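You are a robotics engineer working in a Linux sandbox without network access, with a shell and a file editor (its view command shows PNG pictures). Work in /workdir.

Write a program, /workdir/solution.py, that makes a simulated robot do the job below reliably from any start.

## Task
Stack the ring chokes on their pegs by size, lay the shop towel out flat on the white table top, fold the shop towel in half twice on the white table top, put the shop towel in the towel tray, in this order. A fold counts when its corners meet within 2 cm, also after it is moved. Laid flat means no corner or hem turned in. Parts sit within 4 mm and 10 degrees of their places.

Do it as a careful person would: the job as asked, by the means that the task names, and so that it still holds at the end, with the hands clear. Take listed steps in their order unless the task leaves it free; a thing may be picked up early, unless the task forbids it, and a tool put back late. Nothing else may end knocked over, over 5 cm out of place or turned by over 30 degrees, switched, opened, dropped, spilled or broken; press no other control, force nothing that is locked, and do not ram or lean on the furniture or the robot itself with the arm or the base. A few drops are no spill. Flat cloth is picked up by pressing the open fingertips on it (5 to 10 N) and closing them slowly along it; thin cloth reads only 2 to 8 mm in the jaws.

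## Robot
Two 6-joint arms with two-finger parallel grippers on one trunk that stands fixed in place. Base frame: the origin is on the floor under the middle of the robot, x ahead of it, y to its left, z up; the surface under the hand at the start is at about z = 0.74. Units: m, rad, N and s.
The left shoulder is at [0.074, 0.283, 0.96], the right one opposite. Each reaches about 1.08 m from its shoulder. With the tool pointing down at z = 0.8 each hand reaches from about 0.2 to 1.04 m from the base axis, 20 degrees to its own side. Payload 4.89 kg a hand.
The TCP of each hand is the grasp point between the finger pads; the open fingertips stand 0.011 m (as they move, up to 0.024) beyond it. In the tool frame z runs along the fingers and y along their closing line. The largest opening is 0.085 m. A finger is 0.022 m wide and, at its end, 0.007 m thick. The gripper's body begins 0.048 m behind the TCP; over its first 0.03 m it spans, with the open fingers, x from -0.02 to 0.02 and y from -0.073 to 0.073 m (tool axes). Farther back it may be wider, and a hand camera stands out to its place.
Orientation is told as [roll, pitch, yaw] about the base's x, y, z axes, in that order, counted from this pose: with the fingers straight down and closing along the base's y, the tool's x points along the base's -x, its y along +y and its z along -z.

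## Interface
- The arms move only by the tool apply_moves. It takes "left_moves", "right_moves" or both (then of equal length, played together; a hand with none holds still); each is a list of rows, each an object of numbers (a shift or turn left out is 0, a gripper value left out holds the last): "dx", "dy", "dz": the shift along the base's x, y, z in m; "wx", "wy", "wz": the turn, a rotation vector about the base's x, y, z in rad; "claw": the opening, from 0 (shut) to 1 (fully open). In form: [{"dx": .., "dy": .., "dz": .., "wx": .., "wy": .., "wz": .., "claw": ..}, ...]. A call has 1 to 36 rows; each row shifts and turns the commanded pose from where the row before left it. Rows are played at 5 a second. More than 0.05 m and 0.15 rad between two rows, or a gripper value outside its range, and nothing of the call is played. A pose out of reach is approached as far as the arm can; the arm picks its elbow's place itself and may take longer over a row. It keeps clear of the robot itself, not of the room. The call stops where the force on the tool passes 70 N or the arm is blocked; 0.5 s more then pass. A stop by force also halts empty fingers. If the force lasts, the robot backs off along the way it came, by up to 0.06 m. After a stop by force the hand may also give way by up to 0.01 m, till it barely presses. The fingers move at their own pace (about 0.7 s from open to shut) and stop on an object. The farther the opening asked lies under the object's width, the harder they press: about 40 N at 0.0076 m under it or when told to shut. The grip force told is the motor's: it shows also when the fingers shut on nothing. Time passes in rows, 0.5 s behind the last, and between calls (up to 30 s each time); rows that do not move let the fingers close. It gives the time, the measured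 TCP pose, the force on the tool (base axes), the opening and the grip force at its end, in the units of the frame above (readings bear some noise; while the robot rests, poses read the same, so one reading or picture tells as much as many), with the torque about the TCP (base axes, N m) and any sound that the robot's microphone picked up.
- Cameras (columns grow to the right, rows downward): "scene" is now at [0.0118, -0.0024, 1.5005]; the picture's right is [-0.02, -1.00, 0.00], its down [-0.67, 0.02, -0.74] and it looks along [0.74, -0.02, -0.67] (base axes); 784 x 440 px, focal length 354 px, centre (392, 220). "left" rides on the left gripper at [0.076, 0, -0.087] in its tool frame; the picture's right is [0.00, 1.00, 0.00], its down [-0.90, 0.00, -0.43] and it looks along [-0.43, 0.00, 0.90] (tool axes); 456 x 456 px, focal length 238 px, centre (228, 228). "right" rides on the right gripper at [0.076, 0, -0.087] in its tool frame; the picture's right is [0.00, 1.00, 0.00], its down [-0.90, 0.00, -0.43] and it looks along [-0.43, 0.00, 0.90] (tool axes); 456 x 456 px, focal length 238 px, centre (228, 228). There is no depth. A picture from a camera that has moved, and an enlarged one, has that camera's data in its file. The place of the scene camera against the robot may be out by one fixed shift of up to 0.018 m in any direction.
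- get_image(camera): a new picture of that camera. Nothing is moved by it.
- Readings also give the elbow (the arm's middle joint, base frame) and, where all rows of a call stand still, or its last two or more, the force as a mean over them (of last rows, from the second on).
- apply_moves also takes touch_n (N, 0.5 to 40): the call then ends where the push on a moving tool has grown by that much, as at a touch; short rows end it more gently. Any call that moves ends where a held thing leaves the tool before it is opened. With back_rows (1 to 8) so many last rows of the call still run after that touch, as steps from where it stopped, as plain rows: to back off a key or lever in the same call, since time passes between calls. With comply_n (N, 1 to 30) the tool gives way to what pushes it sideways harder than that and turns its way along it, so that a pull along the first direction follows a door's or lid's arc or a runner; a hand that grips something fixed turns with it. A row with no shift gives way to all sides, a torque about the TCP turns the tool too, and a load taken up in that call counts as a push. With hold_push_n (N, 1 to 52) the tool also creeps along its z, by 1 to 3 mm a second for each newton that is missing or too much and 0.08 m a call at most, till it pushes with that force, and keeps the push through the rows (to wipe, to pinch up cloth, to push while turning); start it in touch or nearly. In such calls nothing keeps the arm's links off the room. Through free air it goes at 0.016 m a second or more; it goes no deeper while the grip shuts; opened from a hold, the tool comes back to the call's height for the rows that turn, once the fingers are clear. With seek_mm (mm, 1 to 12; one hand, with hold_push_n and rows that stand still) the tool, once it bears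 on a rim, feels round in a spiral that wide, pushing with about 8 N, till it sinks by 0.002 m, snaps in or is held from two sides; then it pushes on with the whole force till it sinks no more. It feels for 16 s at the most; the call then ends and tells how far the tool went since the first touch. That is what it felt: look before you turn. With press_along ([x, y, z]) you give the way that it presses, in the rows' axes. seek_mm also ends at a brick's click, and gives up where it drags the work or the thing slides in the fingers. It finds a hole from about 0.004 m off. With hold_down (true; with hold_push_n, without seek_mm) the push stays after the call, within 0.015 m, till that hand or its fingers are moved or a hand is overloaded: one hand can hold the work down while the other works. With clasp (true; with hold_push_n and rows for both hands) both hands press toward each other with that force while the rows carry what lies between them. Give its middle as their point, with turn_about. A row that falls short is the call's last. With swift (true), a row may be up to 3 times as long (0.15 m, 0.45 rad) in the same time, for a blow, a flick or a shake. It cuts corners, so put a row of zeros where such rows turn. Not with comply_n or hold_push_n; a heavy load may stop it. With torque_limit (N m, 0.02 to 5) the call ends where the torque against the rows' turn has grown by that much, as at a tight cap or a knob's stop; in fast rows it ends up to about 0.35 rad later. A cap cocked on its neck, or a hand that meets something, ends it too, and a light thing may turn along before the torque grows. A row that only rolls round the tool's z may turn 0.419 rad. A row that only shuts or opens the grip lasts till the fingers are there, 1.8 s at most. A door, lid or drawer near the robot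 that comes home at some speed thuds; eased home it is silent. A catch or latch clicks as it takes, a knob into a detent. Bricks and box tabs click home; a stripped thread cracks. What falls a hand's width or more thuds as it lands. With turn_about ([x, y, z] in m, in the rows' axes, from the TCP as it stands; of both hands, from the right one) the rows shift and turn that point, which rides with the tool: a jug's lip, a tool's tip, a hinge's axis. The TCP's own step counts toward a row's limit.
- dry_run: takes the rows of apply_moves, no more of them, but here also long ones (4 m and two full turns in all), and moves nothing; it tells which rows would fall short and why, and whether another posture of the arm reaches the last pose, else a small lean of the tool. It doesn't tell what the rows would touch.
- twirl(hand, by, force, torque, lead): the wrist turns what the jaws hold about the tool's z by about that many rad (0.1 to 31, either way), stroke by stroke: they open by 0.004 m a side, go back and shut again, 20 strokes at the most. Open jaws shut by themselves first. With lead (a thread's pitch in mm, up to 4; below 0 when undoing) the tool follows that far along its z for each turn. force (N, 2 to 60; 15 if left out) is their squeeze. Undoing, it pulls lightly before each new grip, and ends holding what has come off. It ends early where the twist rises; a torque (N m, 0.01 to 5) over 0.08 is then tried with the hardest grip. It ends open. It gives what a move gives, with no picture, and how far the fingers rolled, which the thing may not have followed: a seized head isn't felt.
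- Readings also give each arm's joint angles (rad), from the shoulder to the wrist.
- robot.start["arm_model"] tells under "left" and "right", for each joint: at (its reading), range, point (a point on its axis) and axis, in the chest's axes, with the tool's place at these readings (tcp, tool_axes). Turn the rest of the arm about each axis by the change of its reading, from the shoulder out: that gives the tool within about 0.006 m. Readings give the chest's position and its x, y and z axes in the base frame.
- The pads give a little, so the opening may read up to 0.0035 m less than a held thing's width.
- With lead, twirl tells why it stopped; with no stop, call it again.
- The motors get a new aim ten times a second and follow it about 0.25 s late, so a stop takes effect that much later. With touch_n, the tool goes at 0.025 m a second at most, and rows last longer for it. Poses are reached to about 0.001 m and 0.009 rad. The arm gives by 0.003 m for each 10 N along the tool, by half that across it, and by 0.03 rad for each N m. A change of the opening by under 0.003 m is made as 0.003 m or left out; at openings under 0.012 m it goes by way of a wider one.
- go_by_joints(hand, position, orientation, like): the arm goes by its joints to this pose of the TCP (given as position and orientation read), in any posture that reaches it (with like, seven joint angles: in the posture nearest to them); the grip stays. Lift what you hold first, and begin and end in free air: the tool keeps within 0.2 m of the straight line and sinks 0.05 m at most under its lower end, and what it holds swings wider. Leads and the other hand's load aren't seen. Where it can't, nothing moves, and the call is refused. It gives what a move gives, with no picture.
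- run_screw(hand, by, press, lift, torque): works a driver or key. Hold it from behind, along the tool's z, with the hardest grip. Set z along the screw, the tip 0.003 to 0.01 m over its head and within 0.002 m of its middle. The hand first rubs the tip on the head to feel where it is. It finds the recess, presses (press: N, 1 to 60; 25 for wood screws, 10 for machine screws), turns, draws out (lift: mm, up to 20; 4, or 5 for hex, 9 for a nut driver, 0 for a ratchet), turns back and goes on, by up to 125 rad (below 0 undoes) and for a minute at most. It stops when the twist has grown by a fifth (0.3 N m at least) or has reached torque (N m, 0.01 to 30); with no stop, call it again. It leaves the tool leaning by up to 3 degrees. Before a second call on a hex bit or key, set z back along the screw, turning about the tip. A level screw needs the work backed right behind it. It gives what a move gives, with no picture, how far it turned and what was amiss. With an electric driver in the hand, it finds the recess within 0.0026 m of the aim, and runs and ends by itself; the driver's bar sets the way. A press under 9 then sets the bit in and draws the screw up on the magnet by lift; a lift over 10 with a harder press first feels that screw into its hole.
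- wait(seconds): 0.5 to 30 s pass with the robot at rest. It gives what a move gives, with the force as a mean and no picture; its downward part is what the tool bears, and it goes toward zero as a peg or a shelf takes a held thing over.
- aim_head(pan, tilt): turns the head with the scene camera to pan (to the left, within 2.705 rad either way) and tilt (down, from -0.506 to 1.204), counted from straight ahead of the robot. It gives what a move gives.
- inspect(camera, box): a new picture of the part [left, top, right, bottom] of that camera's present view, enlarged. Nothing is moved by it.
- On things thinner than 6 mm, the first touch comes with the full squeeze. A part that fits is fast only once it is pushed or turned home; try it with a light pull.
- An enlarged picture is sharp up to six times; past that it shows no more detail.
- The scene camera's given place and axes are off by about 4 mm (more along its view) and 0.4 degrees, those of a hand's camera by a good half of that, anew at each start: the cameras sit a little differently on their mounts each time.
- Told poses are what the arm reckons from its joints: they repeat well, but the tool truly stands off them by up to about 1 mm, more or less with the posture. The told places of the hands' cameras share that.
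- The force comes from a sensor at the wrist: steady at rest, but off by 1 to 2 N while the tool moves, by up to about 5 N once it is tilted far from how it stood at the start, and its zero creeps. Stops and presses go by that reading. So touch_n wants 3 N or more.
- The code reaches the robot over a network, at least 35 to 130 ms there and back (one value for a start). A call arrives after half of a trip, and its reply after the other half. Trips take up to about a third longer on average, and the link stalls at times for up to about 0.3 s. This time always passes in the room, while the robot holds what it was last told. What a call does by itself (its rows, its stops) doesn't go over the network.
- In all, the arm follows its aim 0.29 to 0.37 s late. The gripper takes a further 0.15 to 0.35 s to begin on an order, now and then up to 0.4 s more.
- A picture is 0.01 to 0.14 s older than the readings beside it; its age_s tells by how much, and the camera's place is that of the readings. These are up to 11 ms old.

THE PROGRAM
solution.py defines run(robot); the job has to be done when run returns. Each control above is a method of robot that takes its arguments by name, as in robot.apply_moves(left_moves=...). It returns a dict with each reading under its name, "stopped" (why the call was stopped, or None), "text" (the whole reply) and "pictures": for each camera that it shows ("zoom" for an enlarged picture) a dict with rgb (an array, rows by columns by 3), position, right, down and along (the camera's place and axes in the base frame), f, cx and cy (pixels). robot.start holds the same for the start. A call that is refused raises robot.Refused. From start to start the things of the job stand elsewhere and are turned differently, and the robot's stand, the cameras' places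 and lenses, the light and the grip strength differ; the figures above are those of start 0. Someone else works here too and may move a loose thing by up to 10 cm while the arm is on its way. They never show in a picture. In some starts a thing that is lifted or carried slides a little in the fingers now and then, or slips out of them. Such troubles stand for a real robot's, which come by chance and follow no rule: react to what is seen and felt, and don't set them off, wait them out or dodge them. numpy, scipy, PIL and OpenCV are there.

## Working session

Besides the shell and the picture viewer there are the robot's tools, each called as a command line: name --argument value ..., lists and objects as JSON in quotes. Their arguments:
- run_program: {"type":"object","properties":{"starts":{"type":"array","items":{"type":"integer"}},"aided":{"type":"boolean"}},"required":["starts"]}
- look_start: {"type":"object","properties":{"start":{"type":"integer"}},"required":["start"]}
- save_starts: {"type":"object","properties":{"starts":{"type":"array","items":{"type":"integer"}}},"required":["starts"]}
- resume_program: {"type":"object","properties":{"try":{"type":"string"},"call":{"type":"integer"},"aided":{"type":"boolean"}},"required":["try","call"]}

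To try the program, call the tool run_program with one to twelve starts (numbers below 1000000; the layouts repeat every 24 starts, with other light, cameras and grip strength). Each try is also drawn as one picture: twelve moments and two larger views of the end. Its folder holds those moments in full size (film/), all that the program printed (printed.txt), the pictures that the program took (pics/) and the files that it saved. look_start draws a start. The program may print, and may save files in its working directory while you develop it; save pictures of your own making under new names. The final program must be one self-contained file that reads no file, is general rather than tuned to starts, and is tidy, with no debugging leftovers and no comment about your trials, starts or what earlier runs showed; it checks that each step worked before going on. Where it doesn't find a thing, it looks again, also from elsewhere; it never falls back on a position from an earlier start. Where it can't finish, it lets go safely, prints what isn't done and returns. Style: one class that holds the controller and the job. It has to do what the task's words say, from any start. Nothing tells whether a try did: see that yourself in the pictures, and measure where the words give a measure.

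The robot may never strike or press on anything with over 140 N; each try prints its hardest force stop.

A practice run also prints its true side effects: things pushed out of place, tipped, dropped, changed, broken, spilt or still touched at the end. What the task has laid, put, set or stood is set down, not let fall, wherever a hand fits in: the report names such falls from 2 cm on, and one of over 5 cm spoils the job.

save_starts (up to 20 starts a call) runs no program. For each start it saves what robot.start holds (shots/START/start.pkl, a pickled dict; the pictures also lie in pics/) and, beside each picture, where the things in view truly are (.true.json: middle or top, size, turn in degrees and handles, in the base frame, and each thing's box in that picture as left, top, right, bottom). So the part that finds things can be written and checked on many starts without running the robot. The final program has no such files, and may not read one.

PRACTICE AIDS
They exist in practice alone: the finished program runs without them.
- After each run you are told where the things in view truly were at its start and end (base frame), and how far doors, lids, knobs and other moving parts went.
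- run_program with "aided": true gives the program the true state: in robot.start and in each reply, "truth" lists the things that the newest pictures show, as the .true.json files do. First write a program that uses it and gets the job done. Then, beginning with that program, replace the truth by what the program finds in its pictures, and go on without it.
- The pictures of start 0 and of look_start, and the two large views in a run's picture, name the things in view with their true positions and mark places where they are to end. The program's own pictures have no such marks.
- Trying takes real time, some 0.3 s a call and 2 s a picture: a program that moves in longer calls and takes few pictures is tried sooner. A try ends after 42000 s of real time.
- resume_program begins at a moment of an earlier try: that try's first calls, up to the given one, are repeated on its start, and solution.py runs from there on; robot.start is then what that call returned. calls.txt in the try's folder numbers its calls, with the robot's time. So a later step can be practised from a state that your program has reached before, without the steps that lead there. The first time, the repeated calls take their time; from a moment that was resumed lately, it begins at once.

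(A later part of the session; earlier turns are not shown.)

View /workdir/dev/v.png

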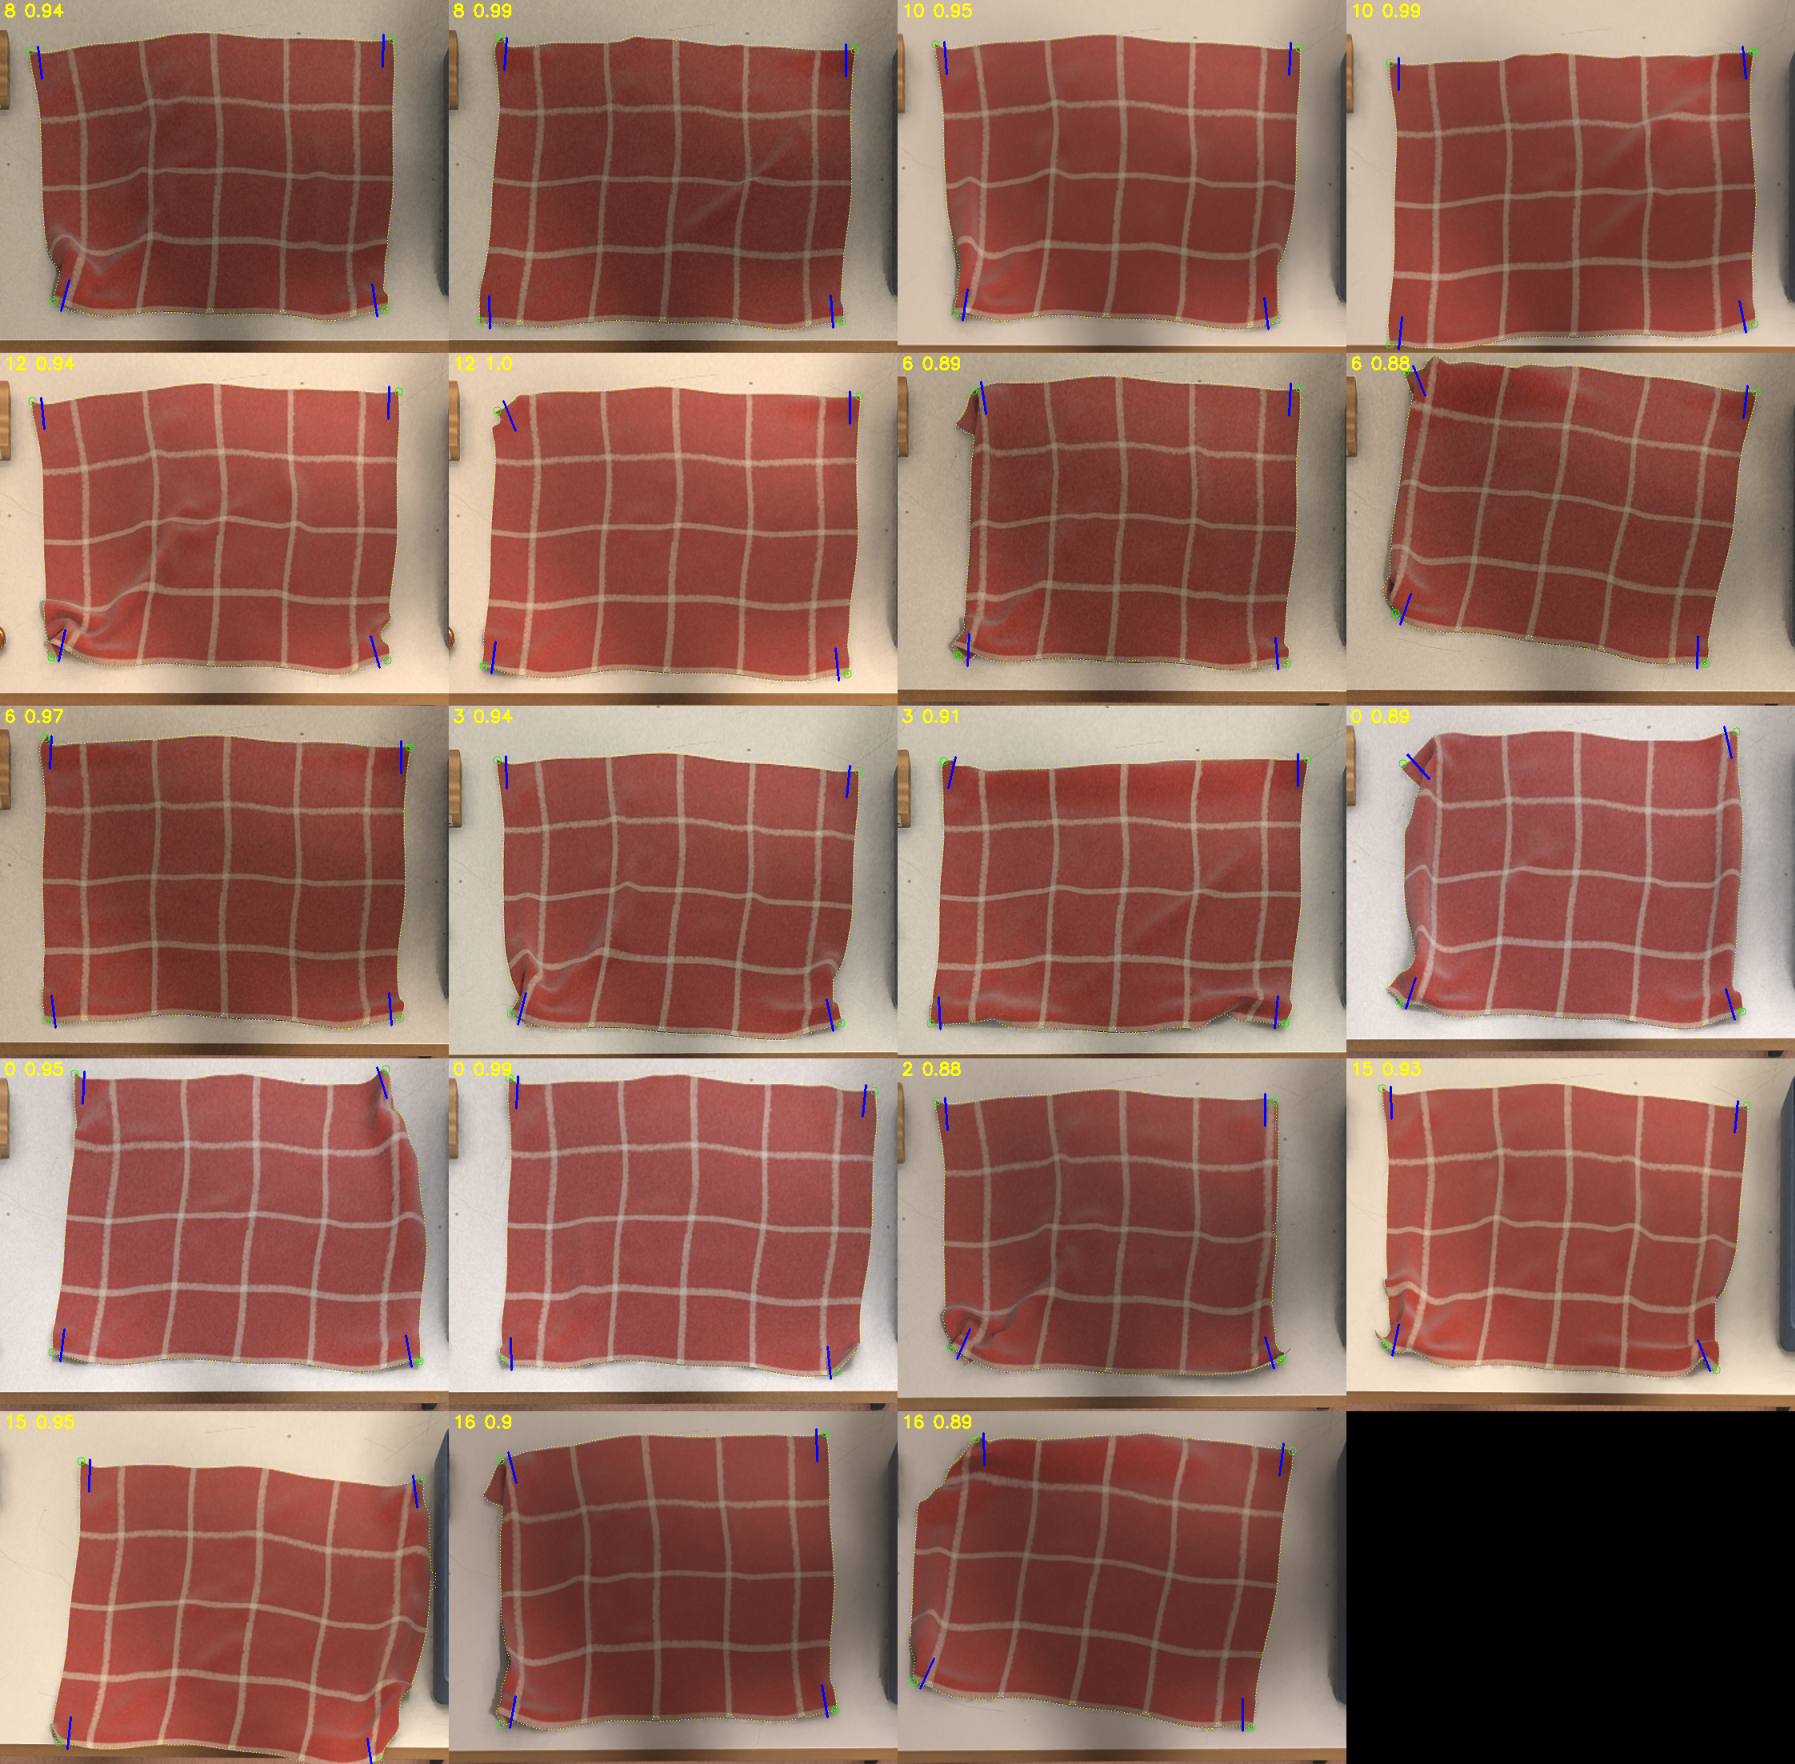

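```bash
cd /workdir; ls dev; cat dev/mk.sh; cat dev/p_head.py
```

```text
base.py
cat.py
col.py
e1.py
e2.py
e3.py
e4.py
ik.py
kin.py
m0.png
m1.png
m_rings.py
mk.sh
mont.py
off.py
p_core.py
p_dev.py
p_head.py
p_rings.py
p_towel.py
sum1.py
t1.py
t2.py
t3.py
t4.py
t5.py
t6.py
t7.py
t8.py
t9.py
tv.py
v.png
v2.png
x1.py
x2.py
x3.py
x_base.py
x_base2.py
#!/bin/bash
# mk.sh main.py : dev build with logging
cd /workdir/dev; cat p_head.py p_core.py p_rings.py $(ls p_towel.py p_main.py 2>/dev/null) p_dev.py "$@" > ../solution.py; python3 -m py_compile ../solution.py
"""Stack the ring chokes on their pegs, lay the shop towel flat, fold it twice, put it in the tray.

A pose is (x, y, z, yaw, lean_x, lean_y): the TCP, the turn about the vertical, and the lean of
the fingers away from straight down, as a horizontal vector whose length is the angle.
Pictures are read by colour relative to the white table top, which cancels shadows and casts.
"""
from types import SimpleNamespace

import cv2
import numpy as np
from scipy import ndimage, optimize
from scipy.spatial.transform import Rotation

HANDS = ("left", "right")
ROW_KEYS = ("dx", "dy", "dz", "wx", "wy", "wz")
SIDE = {"left": 1, "right": -1}
PARK = {"left": (0.50, 0.42, 1.02), "right": (0.46, -0.55, 1.02)}
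DOWN = [0, 0, -1]
FULL_OPENING = 0.085
TIP = 0.024                                    # shut fingertips beyond the TCP
TABLE_HEIGHT = 0.74                            # first guess; it is measured by touch
BOARD_THICKNESS = 0.018
CHOKE_NAMES = ("small", "medium", "large")
CHOKE_RADIUS = (0.0173, 0.0222, 0.0274)
CHOKE_HEIGHT = (0.013, 0.016, 0.018)
TOWEL_LENGTH, TOWEL_WIDTH = 0.455, 0.34
PINCH_OPENING = 0.04
PINCH_DEPTH = 0.014                            # from the hem to the middle between the fingers
PINCH_MARGIN = 0.012                           # along the hem, from the corner to the fingers' middle
HEM_LOOP = 0.03                                # cloth that a pinch gathers and a release pays out


def unit(v):
    return np.asarray(v, float) / np.linalg.norm(v)


def heading(angle):
    return np.array([np.cos(angle), np.sin(angle)])


def bearing(v):
    return np.arctan2(v[1], v[0])


def left_of(v):
    return np.array([-v[1], v[0]])


def gap(a, b):
    return float(np.linalg.norm(np.subtract(a, b)))


def disc(radius):
    size = 2 * int(round(radius)) + 1
    return cv2.getStructuringElement(cv2.MORPH_ELLIPSE, (size, size))


def morph(mask, operation, radius):
    return cv2.morphologyEx(mask.astype(np.uint8), operation, disc(radius)) > 0


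def blobs(mask, least=1):
    """The connected parts of a mask with at least so many cells, largest first."""
    labels, _ = ndimage.label(mask)
    sizes = np.bincount(labels.ravel())[1:]
    return [labels == i + 1 for i in np.argsort(-sizes) if sizes[i] >= least]


def turn_of(pose):
    return Rotation.from_rotvec([pose[5], -pose[4], 0]) * Rotation.from_rotvec([0, 0, pose[3]])


def finger_axis(pose):
    return turn_of(pose).apply([0, 0, -1])


def tip_length(opening):
    """How far the fingertips stand beyond the TCP at an opening."""
    return TIP - 0.057 + np.sqrt(0.057 ** 2 - (opening / 2 - 0.0065) ** 2)


def pose_at(point, yaw, lean=(0, 0), beyond=TIP):
    """The pose that puts the spot `beyond` the TCP at a point."""
    pose = np.r_[point, yaw, lean].astype(float)
    pose[:3] -= beyond * finger_axis(pose)
    return pose


def project(pic, points):
    local = (np.asarray(points) - pic.position) @ pic.axes.T
    return pic.centre + pic.f * local[..., :2] / np.maximum(local[..., 2:], 1e-3)


def rays(pic, pixels):
    local = (np.asarray(pixels, float) - pic.centre) / pic.f
    return local @ pic.axes[:2] + pic.axes[2]


def on_level(pic, pixels, z):
    """Where the rays through some pixels meet the height z."""
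    ray = rays(pic, pixels)
    return pic.position + ray * (z - pic.position[2]) / np.minimum(ray[..., 2:], -1e-3)


def read(image, pixels):
    """An image's values at a 2-D array of pixels; NaN outside of it."""
    return cv2.remap(image.astype(np.float32), (pixels - 0.5).astype(np.float32), None,
                     cv2.INTER_LINEAR, borderValue=(np.nan,) * 4)


def top_view(pic, middle, half, z, cell):
    """A picture's colours redrawn on a level grid, whose first index runs along x."""
    counts = np.round(np.broadcast_to(half, 2) / cell).astype(int)
    steps = [np.arange(-n, n + 1) * cell for n in counts]
    xy = np.stack(np.meshgrid(*steps, indexing="ij"), -1) + np.asarray(middle)[:2]
    colours = read(pic.colours, project(pic, np.dstack([xy, np.full(xy.shape[:2], z)])))
    return SimpleNamespace(xy=xy, cell=cell, colours=colours)


def cell_values(view, grid, points):
    """The values of a top view's grid at some points."""
    index = (np.asarray(points)[..., :2] - view.xy[0, 0]) / view.cell
    return ndimage.map_coordinates(grid.astype(float), np.moveaxis(np.atleast_2d(index), -1, 0),
                                   order=1, mode="nearest")


def is_table(colours, tolerance=0.06):
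    return (np.hypot(colours[..., 0], colours[..., 1]) < tolerance) & (colours[..., 2] > -0.95)


def is_copper(colours):
    return (colours[..., 0] > 0.33) & (colours[..., 1] > 0.22)


def is_wood(colours):
    red, yellow = colours[..., 0], colours[..., 1]
    return (yellow > 0.14) & (red > 0.3 * yellow) & (red < 1.05 * yellow) & (red < 0.33)


def is_red(colours):
    return (colours[..., 0] > 0.33) & (colours[..., 1] < 0.3 * colours[..., 0])


def is_blue(colours):
    return (colours[..., 0] < -0.11) & (colours[..., 1] < -0.11)


def cloth_mask(view):
    """The cells of a top view that show the towel: red squares, pale stripes and a pale hem."""
    red, yellow = view.colours[..., 0], view.colours[..., 1]
    squares = morph(is_red(view.colours), cv2.MORPH_OPEN, 0.002 / view.cell)
    parts = blobs(morph(squares, cv2.MORPH_CLOSE, 0.009 / view.cell), 0.004 / view.cell ** 2)
    if not parts:
        return squares & False
    tinted = (red > 0.07) & (yellow < 0.06 + 0.15 * red) & morph(parts[0], cv2.MORPH_DILATE, 0.012 / view.cell)
    cloth = morph(morph(parts[0] | tinted, cv2.MORPH_CLOSE, 0.002 / view.cell), cv2.MORPH_OPEN, 0.002 / view.cell)
    return ndimage.binary_fill_holes(blobs(cloth)[0])


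def outline_of(view, mask):
    """A mask's outline, anticlockwise, as points one millimetre apart."""
    contour = max(cv2.findContours(mask.astype(np.uint8), cv2.RETR_EXTERNAL, cv2.CHAIN_APPROX_NONE)[0], key=len)
    points = ndimage.gaussian_filter1d(view.xy[contour[:, 0, 1], contour[:, 0, 0]], 1, axis=0, mode="wrap")
    if cv2.contourArea(points.astype(np.float32), oriented=True) < 0:
        points = points[::-1]
    points = np.vstack([points, points[0]])
    run = np.r_[0, np.cumsum(np.linalg.norm(np.diff(points, axis=0), axis=1))]
    return np.transpose([np.interp(np.arange(0, run[-1], 0.001), run, part) for part in points.T])


def stretch(outline, index, first, last):
    """The part of an outline from `first` to `last` metres past one of its points."""
    return outline.take(index + np.linspace(first * 1000, last * 1000, 20).round().astype(int), axis=0, mode="wrap")


def direction(points):
    """The way that a run of points takes."""
    way = np.linalg.svd(points - points.mean(axis=0))[2][0]
    return way * np.sign(way @ (points[-1] - points[0]))


def missing_tip(outline, index):
    """How far a corner falls short of where its two sides would meet."""
    sides = [stretch(outline, index, 0.025 * way, 0.085 * way) for way in (-1, 1)]
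    normals = np.array([left_of(direction(side)) for side in sides])
    if abs(np.linalg.det(normals)) < 0.7:
        return np.inf
    tip = np.linalg.solve(normals, [normal @ side.mean(axis=0) for normal, side in zip(normals, sides)])
    inside = cv2.pointPolygonTest(outline.astype(np.float32), tuple(map(float, tip)), True)
    return max(0.0, -inside)
```

```bash
cd /workdir; cat dev/p_core.py
```

```text
class Job:
    def __init__(self, robot):
        self.robot = robot
        self.now = robot.start
        self.table_z = TABLE_HEIGHT
        self.table = None                      # (near, right) and (far, left) corner of the top
        self.mount = {camera: np.zeros(6) for camera in HANDS + ("scene",)}
        self.white = {}
        self.scene = robot.start["pictures"]["scene"]
        self.hand_view = {hand: self.camera_in_tool(hand) for hand in HANDS}
        self.overview = None
        self.pegs = None
        self.board = None
        self.towel_spot = None

    # ---------------------------------------------------------------- moving

    def pose(self, hand):
        turn = Rotation.from_euler("xyz", self.now[f"{hand}_orientation"])
        axis = turn.apply([0, 0, -1])
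        lean = axis[:2] * np.arccos(np.clip(-axis[2], -1, 1)) / max(np.hypot(*axis[:2]), 1e-9)
        yaw = (turn_of(np.r_[0, 0, 0, 0, lean]).inv() * turn).as_rotvec()[2]
        return np.r_[self.now[f"{hand}_position"], yaw, lean]

    def tip(self, hand):
        return self.pose(hand)[:3] + TIP * finger_axis(self.pose(hand))

    def opening(self, hand):
        return self.now[f"{hand}_gripper_width"]

    def force(self, hand):
        return np.array(self.now[f"{hand}_force"])

    def play(self, rows, **options):
        """Play rows for one or both hands; returns why they were stopped, or None."""
        for first in range(0, max(map(len, rows.values())), 36):
            calls = {f"{hand}_moves": part[first:first + 36] for hand, part in rows.items()}
            self.now = self.robot.apply_moves(**calls, **options)
            if self.now["stopped"]:
                return self.now["stopped"]
        return None

    def move(self, paths, step=0.048, opening=None, rest=1, **options):
        """Lead the hands together through their poses; returns why they were stopped, or None."""
        legs = {hand: np.vstack([self.pose(hand), path]) for hand, path in paths.items()}
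        spans = np.array([np.diff(leg, axis=0) for leg in legs.values()])
        turns = np.abs(spans[..., 3]) + np.linalg.norm(spans[..., 4:], axis=-1)
        needed = np.maximum(np.linalg.norm(spans[..., :3], axis=-1) / step, turns / 0.145)
        marks = np.r_[0, np.cumsum(np.maximum(np.ceil(needed.max(axis=0)), 1))]
        rows = {}
        for hand, leg in legs.items():
            poses = np.array([np.interp(np.arange(marks[-1] + 1), marks, part) for part in leg.T]).T
            shifts = [np.r_[b[:3] - a[:3], (turn_of(b) * turn_of(a).inv()).as_rotvec()]
                      for a, b in zip(poses, poses[1:])] + [np.zeros(6)] * rest
            rows[hand] = [dict(zip(ROW_KEYS, map(float, shift))) for shift in shifts]
            if opening is not None:
                rows[hand][0]["claw"] = min(1.0, opening / FULL_OPENING)
        return self.play(rows, **options)

    def grip(self, hands, opening):
        return self.play({hand: [{"claw": min(1.0, opening / FULL_OPENING)}] for hand in hands})

    def shifted(self, hand, shift):
        return self.pose(hand) + np.r_[shift, 0, 0, 0]

    def settle_at(self, hand, pose):
        """Bring the hand exactly to a pose that it is already close to."""
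        for _ in range(3):
            if gap(self.pose(hand)[:3], pose[:3]) < 0.0004:
                break
            self.move({hand: [pose]})

    def spare_reach(self, hand, pose):
        """How much farther the arm could stretch at a pose; below zero it is out of reach."""
        model = self.robot.start["arm_model"][hand]
        points, normal = np.array(model["point"]), unit(model["axis"][1])
        links = np.diff(points[[1, 3, 4]], axis=0)
        arm = np.linalg.norm(links - np.outer(links @ normal, normal), axis=1).sum()
        sideways = (points[5] - points[0]) @ normal
        axis = finger_axis(pose)
        wrist = pose[:3] - (points[5][2] - model["tcp"][2]) * axis
        wrist = wrist - self.robot.start["chest position"] - points[0]
        plane = bearing(wrist) - np.arcsin(sideways / np.hypot(*wrist[:2]))
        normal = np.r_[left_of(heading(plane)), 0]
        wrist = wrist - sideways * normal - gap(points[6][:2], points[5][:2]) * unit(np.cross(axis, normal))
        return arm - 0.003 - np.linalg.norm(wrist)

    def outward(self, hand, point):
        return unit(np.asarray(point)[:2] - self.robot.start["arm_model"][hand]["point"][0][:2])

    def within_reach(self, hand, pose, direction=None):
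        """The pose, leaned about the fingertips just enough to be reached; None if it can't be."""
        pose = np.asarray(pose, float)
        tip = pose[:3] + TIP * finger_axis(pose)
        direction = self.outward(hand, tip) if direction is None else direction
        for angle in np.arange(0, 0.9, 0.03):
            leaned = pose_at(tip, pose[3], pose[4:] + angle * direction)
            if self.spare_reach(hand, leaned) > 0:
                return leaned
        return None

    def travel(self, goals, opening=None, height=0.10):
        """Go to poses by way of a safe height of the fingertips over the table."""
        paths = {}
        for hand, goal in goals.items():
            ends = np.array([self.pose(hand), goal], float)
            ends[:, 2] = np.maximum(ends[:, 2], self.table_z + height + TIP)
            ends = [self.within_reach(hand, end) for end in ends]
            if any(end is None for end in ends):
                raise RuntimeError(f"{np.round(goal[:3], 2)} is out of the {hand} hand's reach")
            paths[hand] = ends + [goal]
        return self.move(paths, opening=opening)

    def park(self, hands=HANDS):
        away = {hand: np.r_[PARK[hand], self.pose(hand)[3], 0, 0]
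                for hand in hands if gap(self.pose(hand)[:3], PARK[hand]) > 0.02}
        if away:
            self.travel(away)

    # ---------------------------------------------------------------- looking

    def camera_in_tool(self, hand):
        told = self.robot.start["pictures"][hand]
        back = Rotation.from_euler("xyz", self.robot.start[f"{hand}_orientation"]).inv()
        return SimpleNamespace(
            position=back.apply(told["position"] - np.array(self.robot.start[f"{hand}_position"])),
            axes=back.apply([told["right"], told["down"], told["along"]]),
            f=told["f"], centre=np.array([told["cx"], told["cy"]]), shape=told["rgb"].shape)

    @staticmethod
    def mounted(told, mount):
        """A picture's camera, corrected by a shift and a turn in its own axes."""
        axes = np.array([told["right"], told["down"], told["along"]])
        return SimpleNamespace(position=told["position"] + mount[:3] @ axes,
                               axes=Rotation.from_rotvec(mount[3:]).as_matrix() @ axes,
                               f=told["f"], centre=np.array([told["cx"], told["cy"]]), told=told)

    def develop(self, camera, told):
        """A picture with its corrected camera and its (red, yellow, light) relative to the table."""
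        pic = self.mounted(told, self.mount[camera])
        logs = np.log(told["rgb"].astype(np.float32) + 4)
        colours = np.dstack([logs[..., 0] - logs[..., 1], logs[..., 1] - logs[..., 2], logs.max(axis=2)])
        colours = cv2.GaussianBlur(colours, (0, 0), 1.0)
        pixels = np.stack(np.meshgrid(*(np.arange(0, n, 3) for n in colours.shape[1::-1])), -1)
        spots = on_level(pic, pixels, self.table_z)[..., :2]
        low, high = self.table if self.table is not None else ((0.6, -0.5), (1.1, 0.5))
        seen = colours[::3, ::3][((spots > low) & (spots < high)).all(axis=-1)]
        white = self.white.get(camera, np.array([0.1, 0.1, 4.7]))
        near = np.hypot(*(seen[:, :2] - white[:2]).T) < (0.05 if camera in self.white else 0.2)
        seen = seen[near & (seen[:, 2] > white[2] - 0.6)]
        if len(seen) > 1000:
            counts, reds, yellows = np.histogram2d(seen[:, 0], seen[:, 1], bins=24)
            i, j = np.unravel_index(ndimage.gaussian_filter(counts, 1).argmax(), counts.shape)
            white = np.median(seen[np.hypot(seen[:, 0] - reds[i], seen[:, 1] - yellows[j]) < 0.04], axis=0)
            self.white[camera] = white
        pic.colours = colours - white.astype(np.float32)
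        return pic

    def look(self, camera, points):
        """An enlarged picture of the part of a camera's view that holds some points."""
        if camera == "scene":
            lens, shape = self.mounted(self.scene, self.mount[camera]), self.scene["rgb"].shape
        else:
            fixed, pose = self.hand_view[camera], self.pose(camera)
            lens = SimpleNamespace(position=pose[:3] + turn_of(pose).apply(fixed.position), f=fixed.f,
                                   axes=turn_of(pose).apply(fixed.axes), centre=fixed.centre)
            shape = fixed.shape
        pixels, size = project(lens, points), np.array(shape[1::-1])
        span = size * np.clip((np.ptp(pixels, axis=0) / size).max(), 1 / 6, 1)
        corner = np.clip((pixels.min(axis=0) + pixels.max(axis=0) - span) / 2, 0, size - span)
        reply = self.robot.inspect(camera=camera, box=[int(v) for v in np.r_[corner, corner + span]])
        return self.develop(camera, reply["pictures"]["zoom"])

    def look_around(self, camera, middle, half, z=None):
        corners = np.asarray(middle)[:2] + half * np.array([[1, 1], [1, -1], [-1, 1], [-1, -1]])
        return self.look(camera, np.c_[corners, np.full(4, self.table_z if z is None else z)])

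    def find_table(self, pic):
        view = top_view(pic, (0.9, 0), (0.6, 1.1), self.table_z, 0.004)
        parts = blobs(morph(is_table(view.colours, 0.035), cv2.MORPH_OPEN, 4), 5000)
        if not parts:
            return None
        top = morph(parts[0], cv2.MORPH_CLOSE, 8)
        bounds = []
        for axis in (0, 1):
            values = np.ma.array(view.xy[..., axis], mask=~top)
            bounds.append([np.percentile(values.min(axis=axis).compressed(), 35),
                           np.percentile(values.max(axis=axis).compressed(), 65)])
        return np.array(bounds).T

    def face_table(self):
        """Turn the head to the table and find the edges of its top."""
        self.park()
        for pan in (0.0, -0.4, 0.4):
            self.now = self.robot.aim_head(pan=pan, tilt=0.75)
            self.now = self.robot.wait(seconds=0.5)
            self.scene = self.robot.get_image(camera="scene")["pictures"]["scene"]
            self.table = self.find_table(self.develop("scene", self.scene))
            if self.table is not None:
                return
        raise RuntimeError("the white table top was not found")

    def survey(self):
        """With the hands out of the way, a top view of the whole table."""
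        self.park()
        middle, half = self.table.mean(axis=0), np.ptp(self.table, axis=0) / 2
        pic = self.look_around("scene", middle, half)
        self.overview = self.table_view(pic, middle, half, self.table_z + 0.008, 0.002)
        return pic

    def table_view(self, pic, middle, half, z, cell):
        """A top view in which all that lies beyond the table's edges is blank."""
        view = top_view(pic, middle, half, z, cell)
        below = on_level(pic, project(pic, np.dstack([view.xy, np.full(view.xy.shape[:2], z)])), self.table_z)
        inside = (below[..., :2] > self.table[0] + 0.004) & (below[..., :2] < self.table[1] - 0.004)
        view.colours[~inside.all(axis=-1)] = np.nan
        return view

    def free_spot(self, hand, near, radius):
        """The bare spot of the table nearest to a point that the hand reaches with ease."""
        view = self.overview
        room = ndimage.distance_transform_edt(np.pad(is_table(view.colours), 1))[1:-1, 1:-1] * view.cell
        spots, room = view.xy[::4, ::4].reshape(-1, 2), room[::4, ::4].ravel()
        cost = np.linalg.norm(spots - near[:2], axis=1) + 30 * np.maximum(radius - room, 0)
        for spot in spots[np.argsort(cost)]:
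            beside_pegs = self.pegs and min(gap(spot, peg.xy) for peg in self.pegs) < 0.11
            if not beside_pegs and self.spare_reach(hand, np.r_[spot, self.table_z + 0.15, 0, 0, 0]) > 0.02:
                return spot
        raise RuntimeError("there is no free spot on the table")

    def feel_table(self, near):
        spot = self.free_spot("left", near, 0.06)
        self.travel({"left": pose_at(np.r_[spot, self.table_z + 0.03], 0)}, opening=0.02)
        if not self.move({"left": [self.shifted("left", (0, 0, -0.06))]}, step=0.004, touch_n=4):
            raise RuntimeError("the table was not felt where it was seen")
        self.table_z = self.pose("left")[2] - tip_length(self.opening("left")) + 0.0003
```

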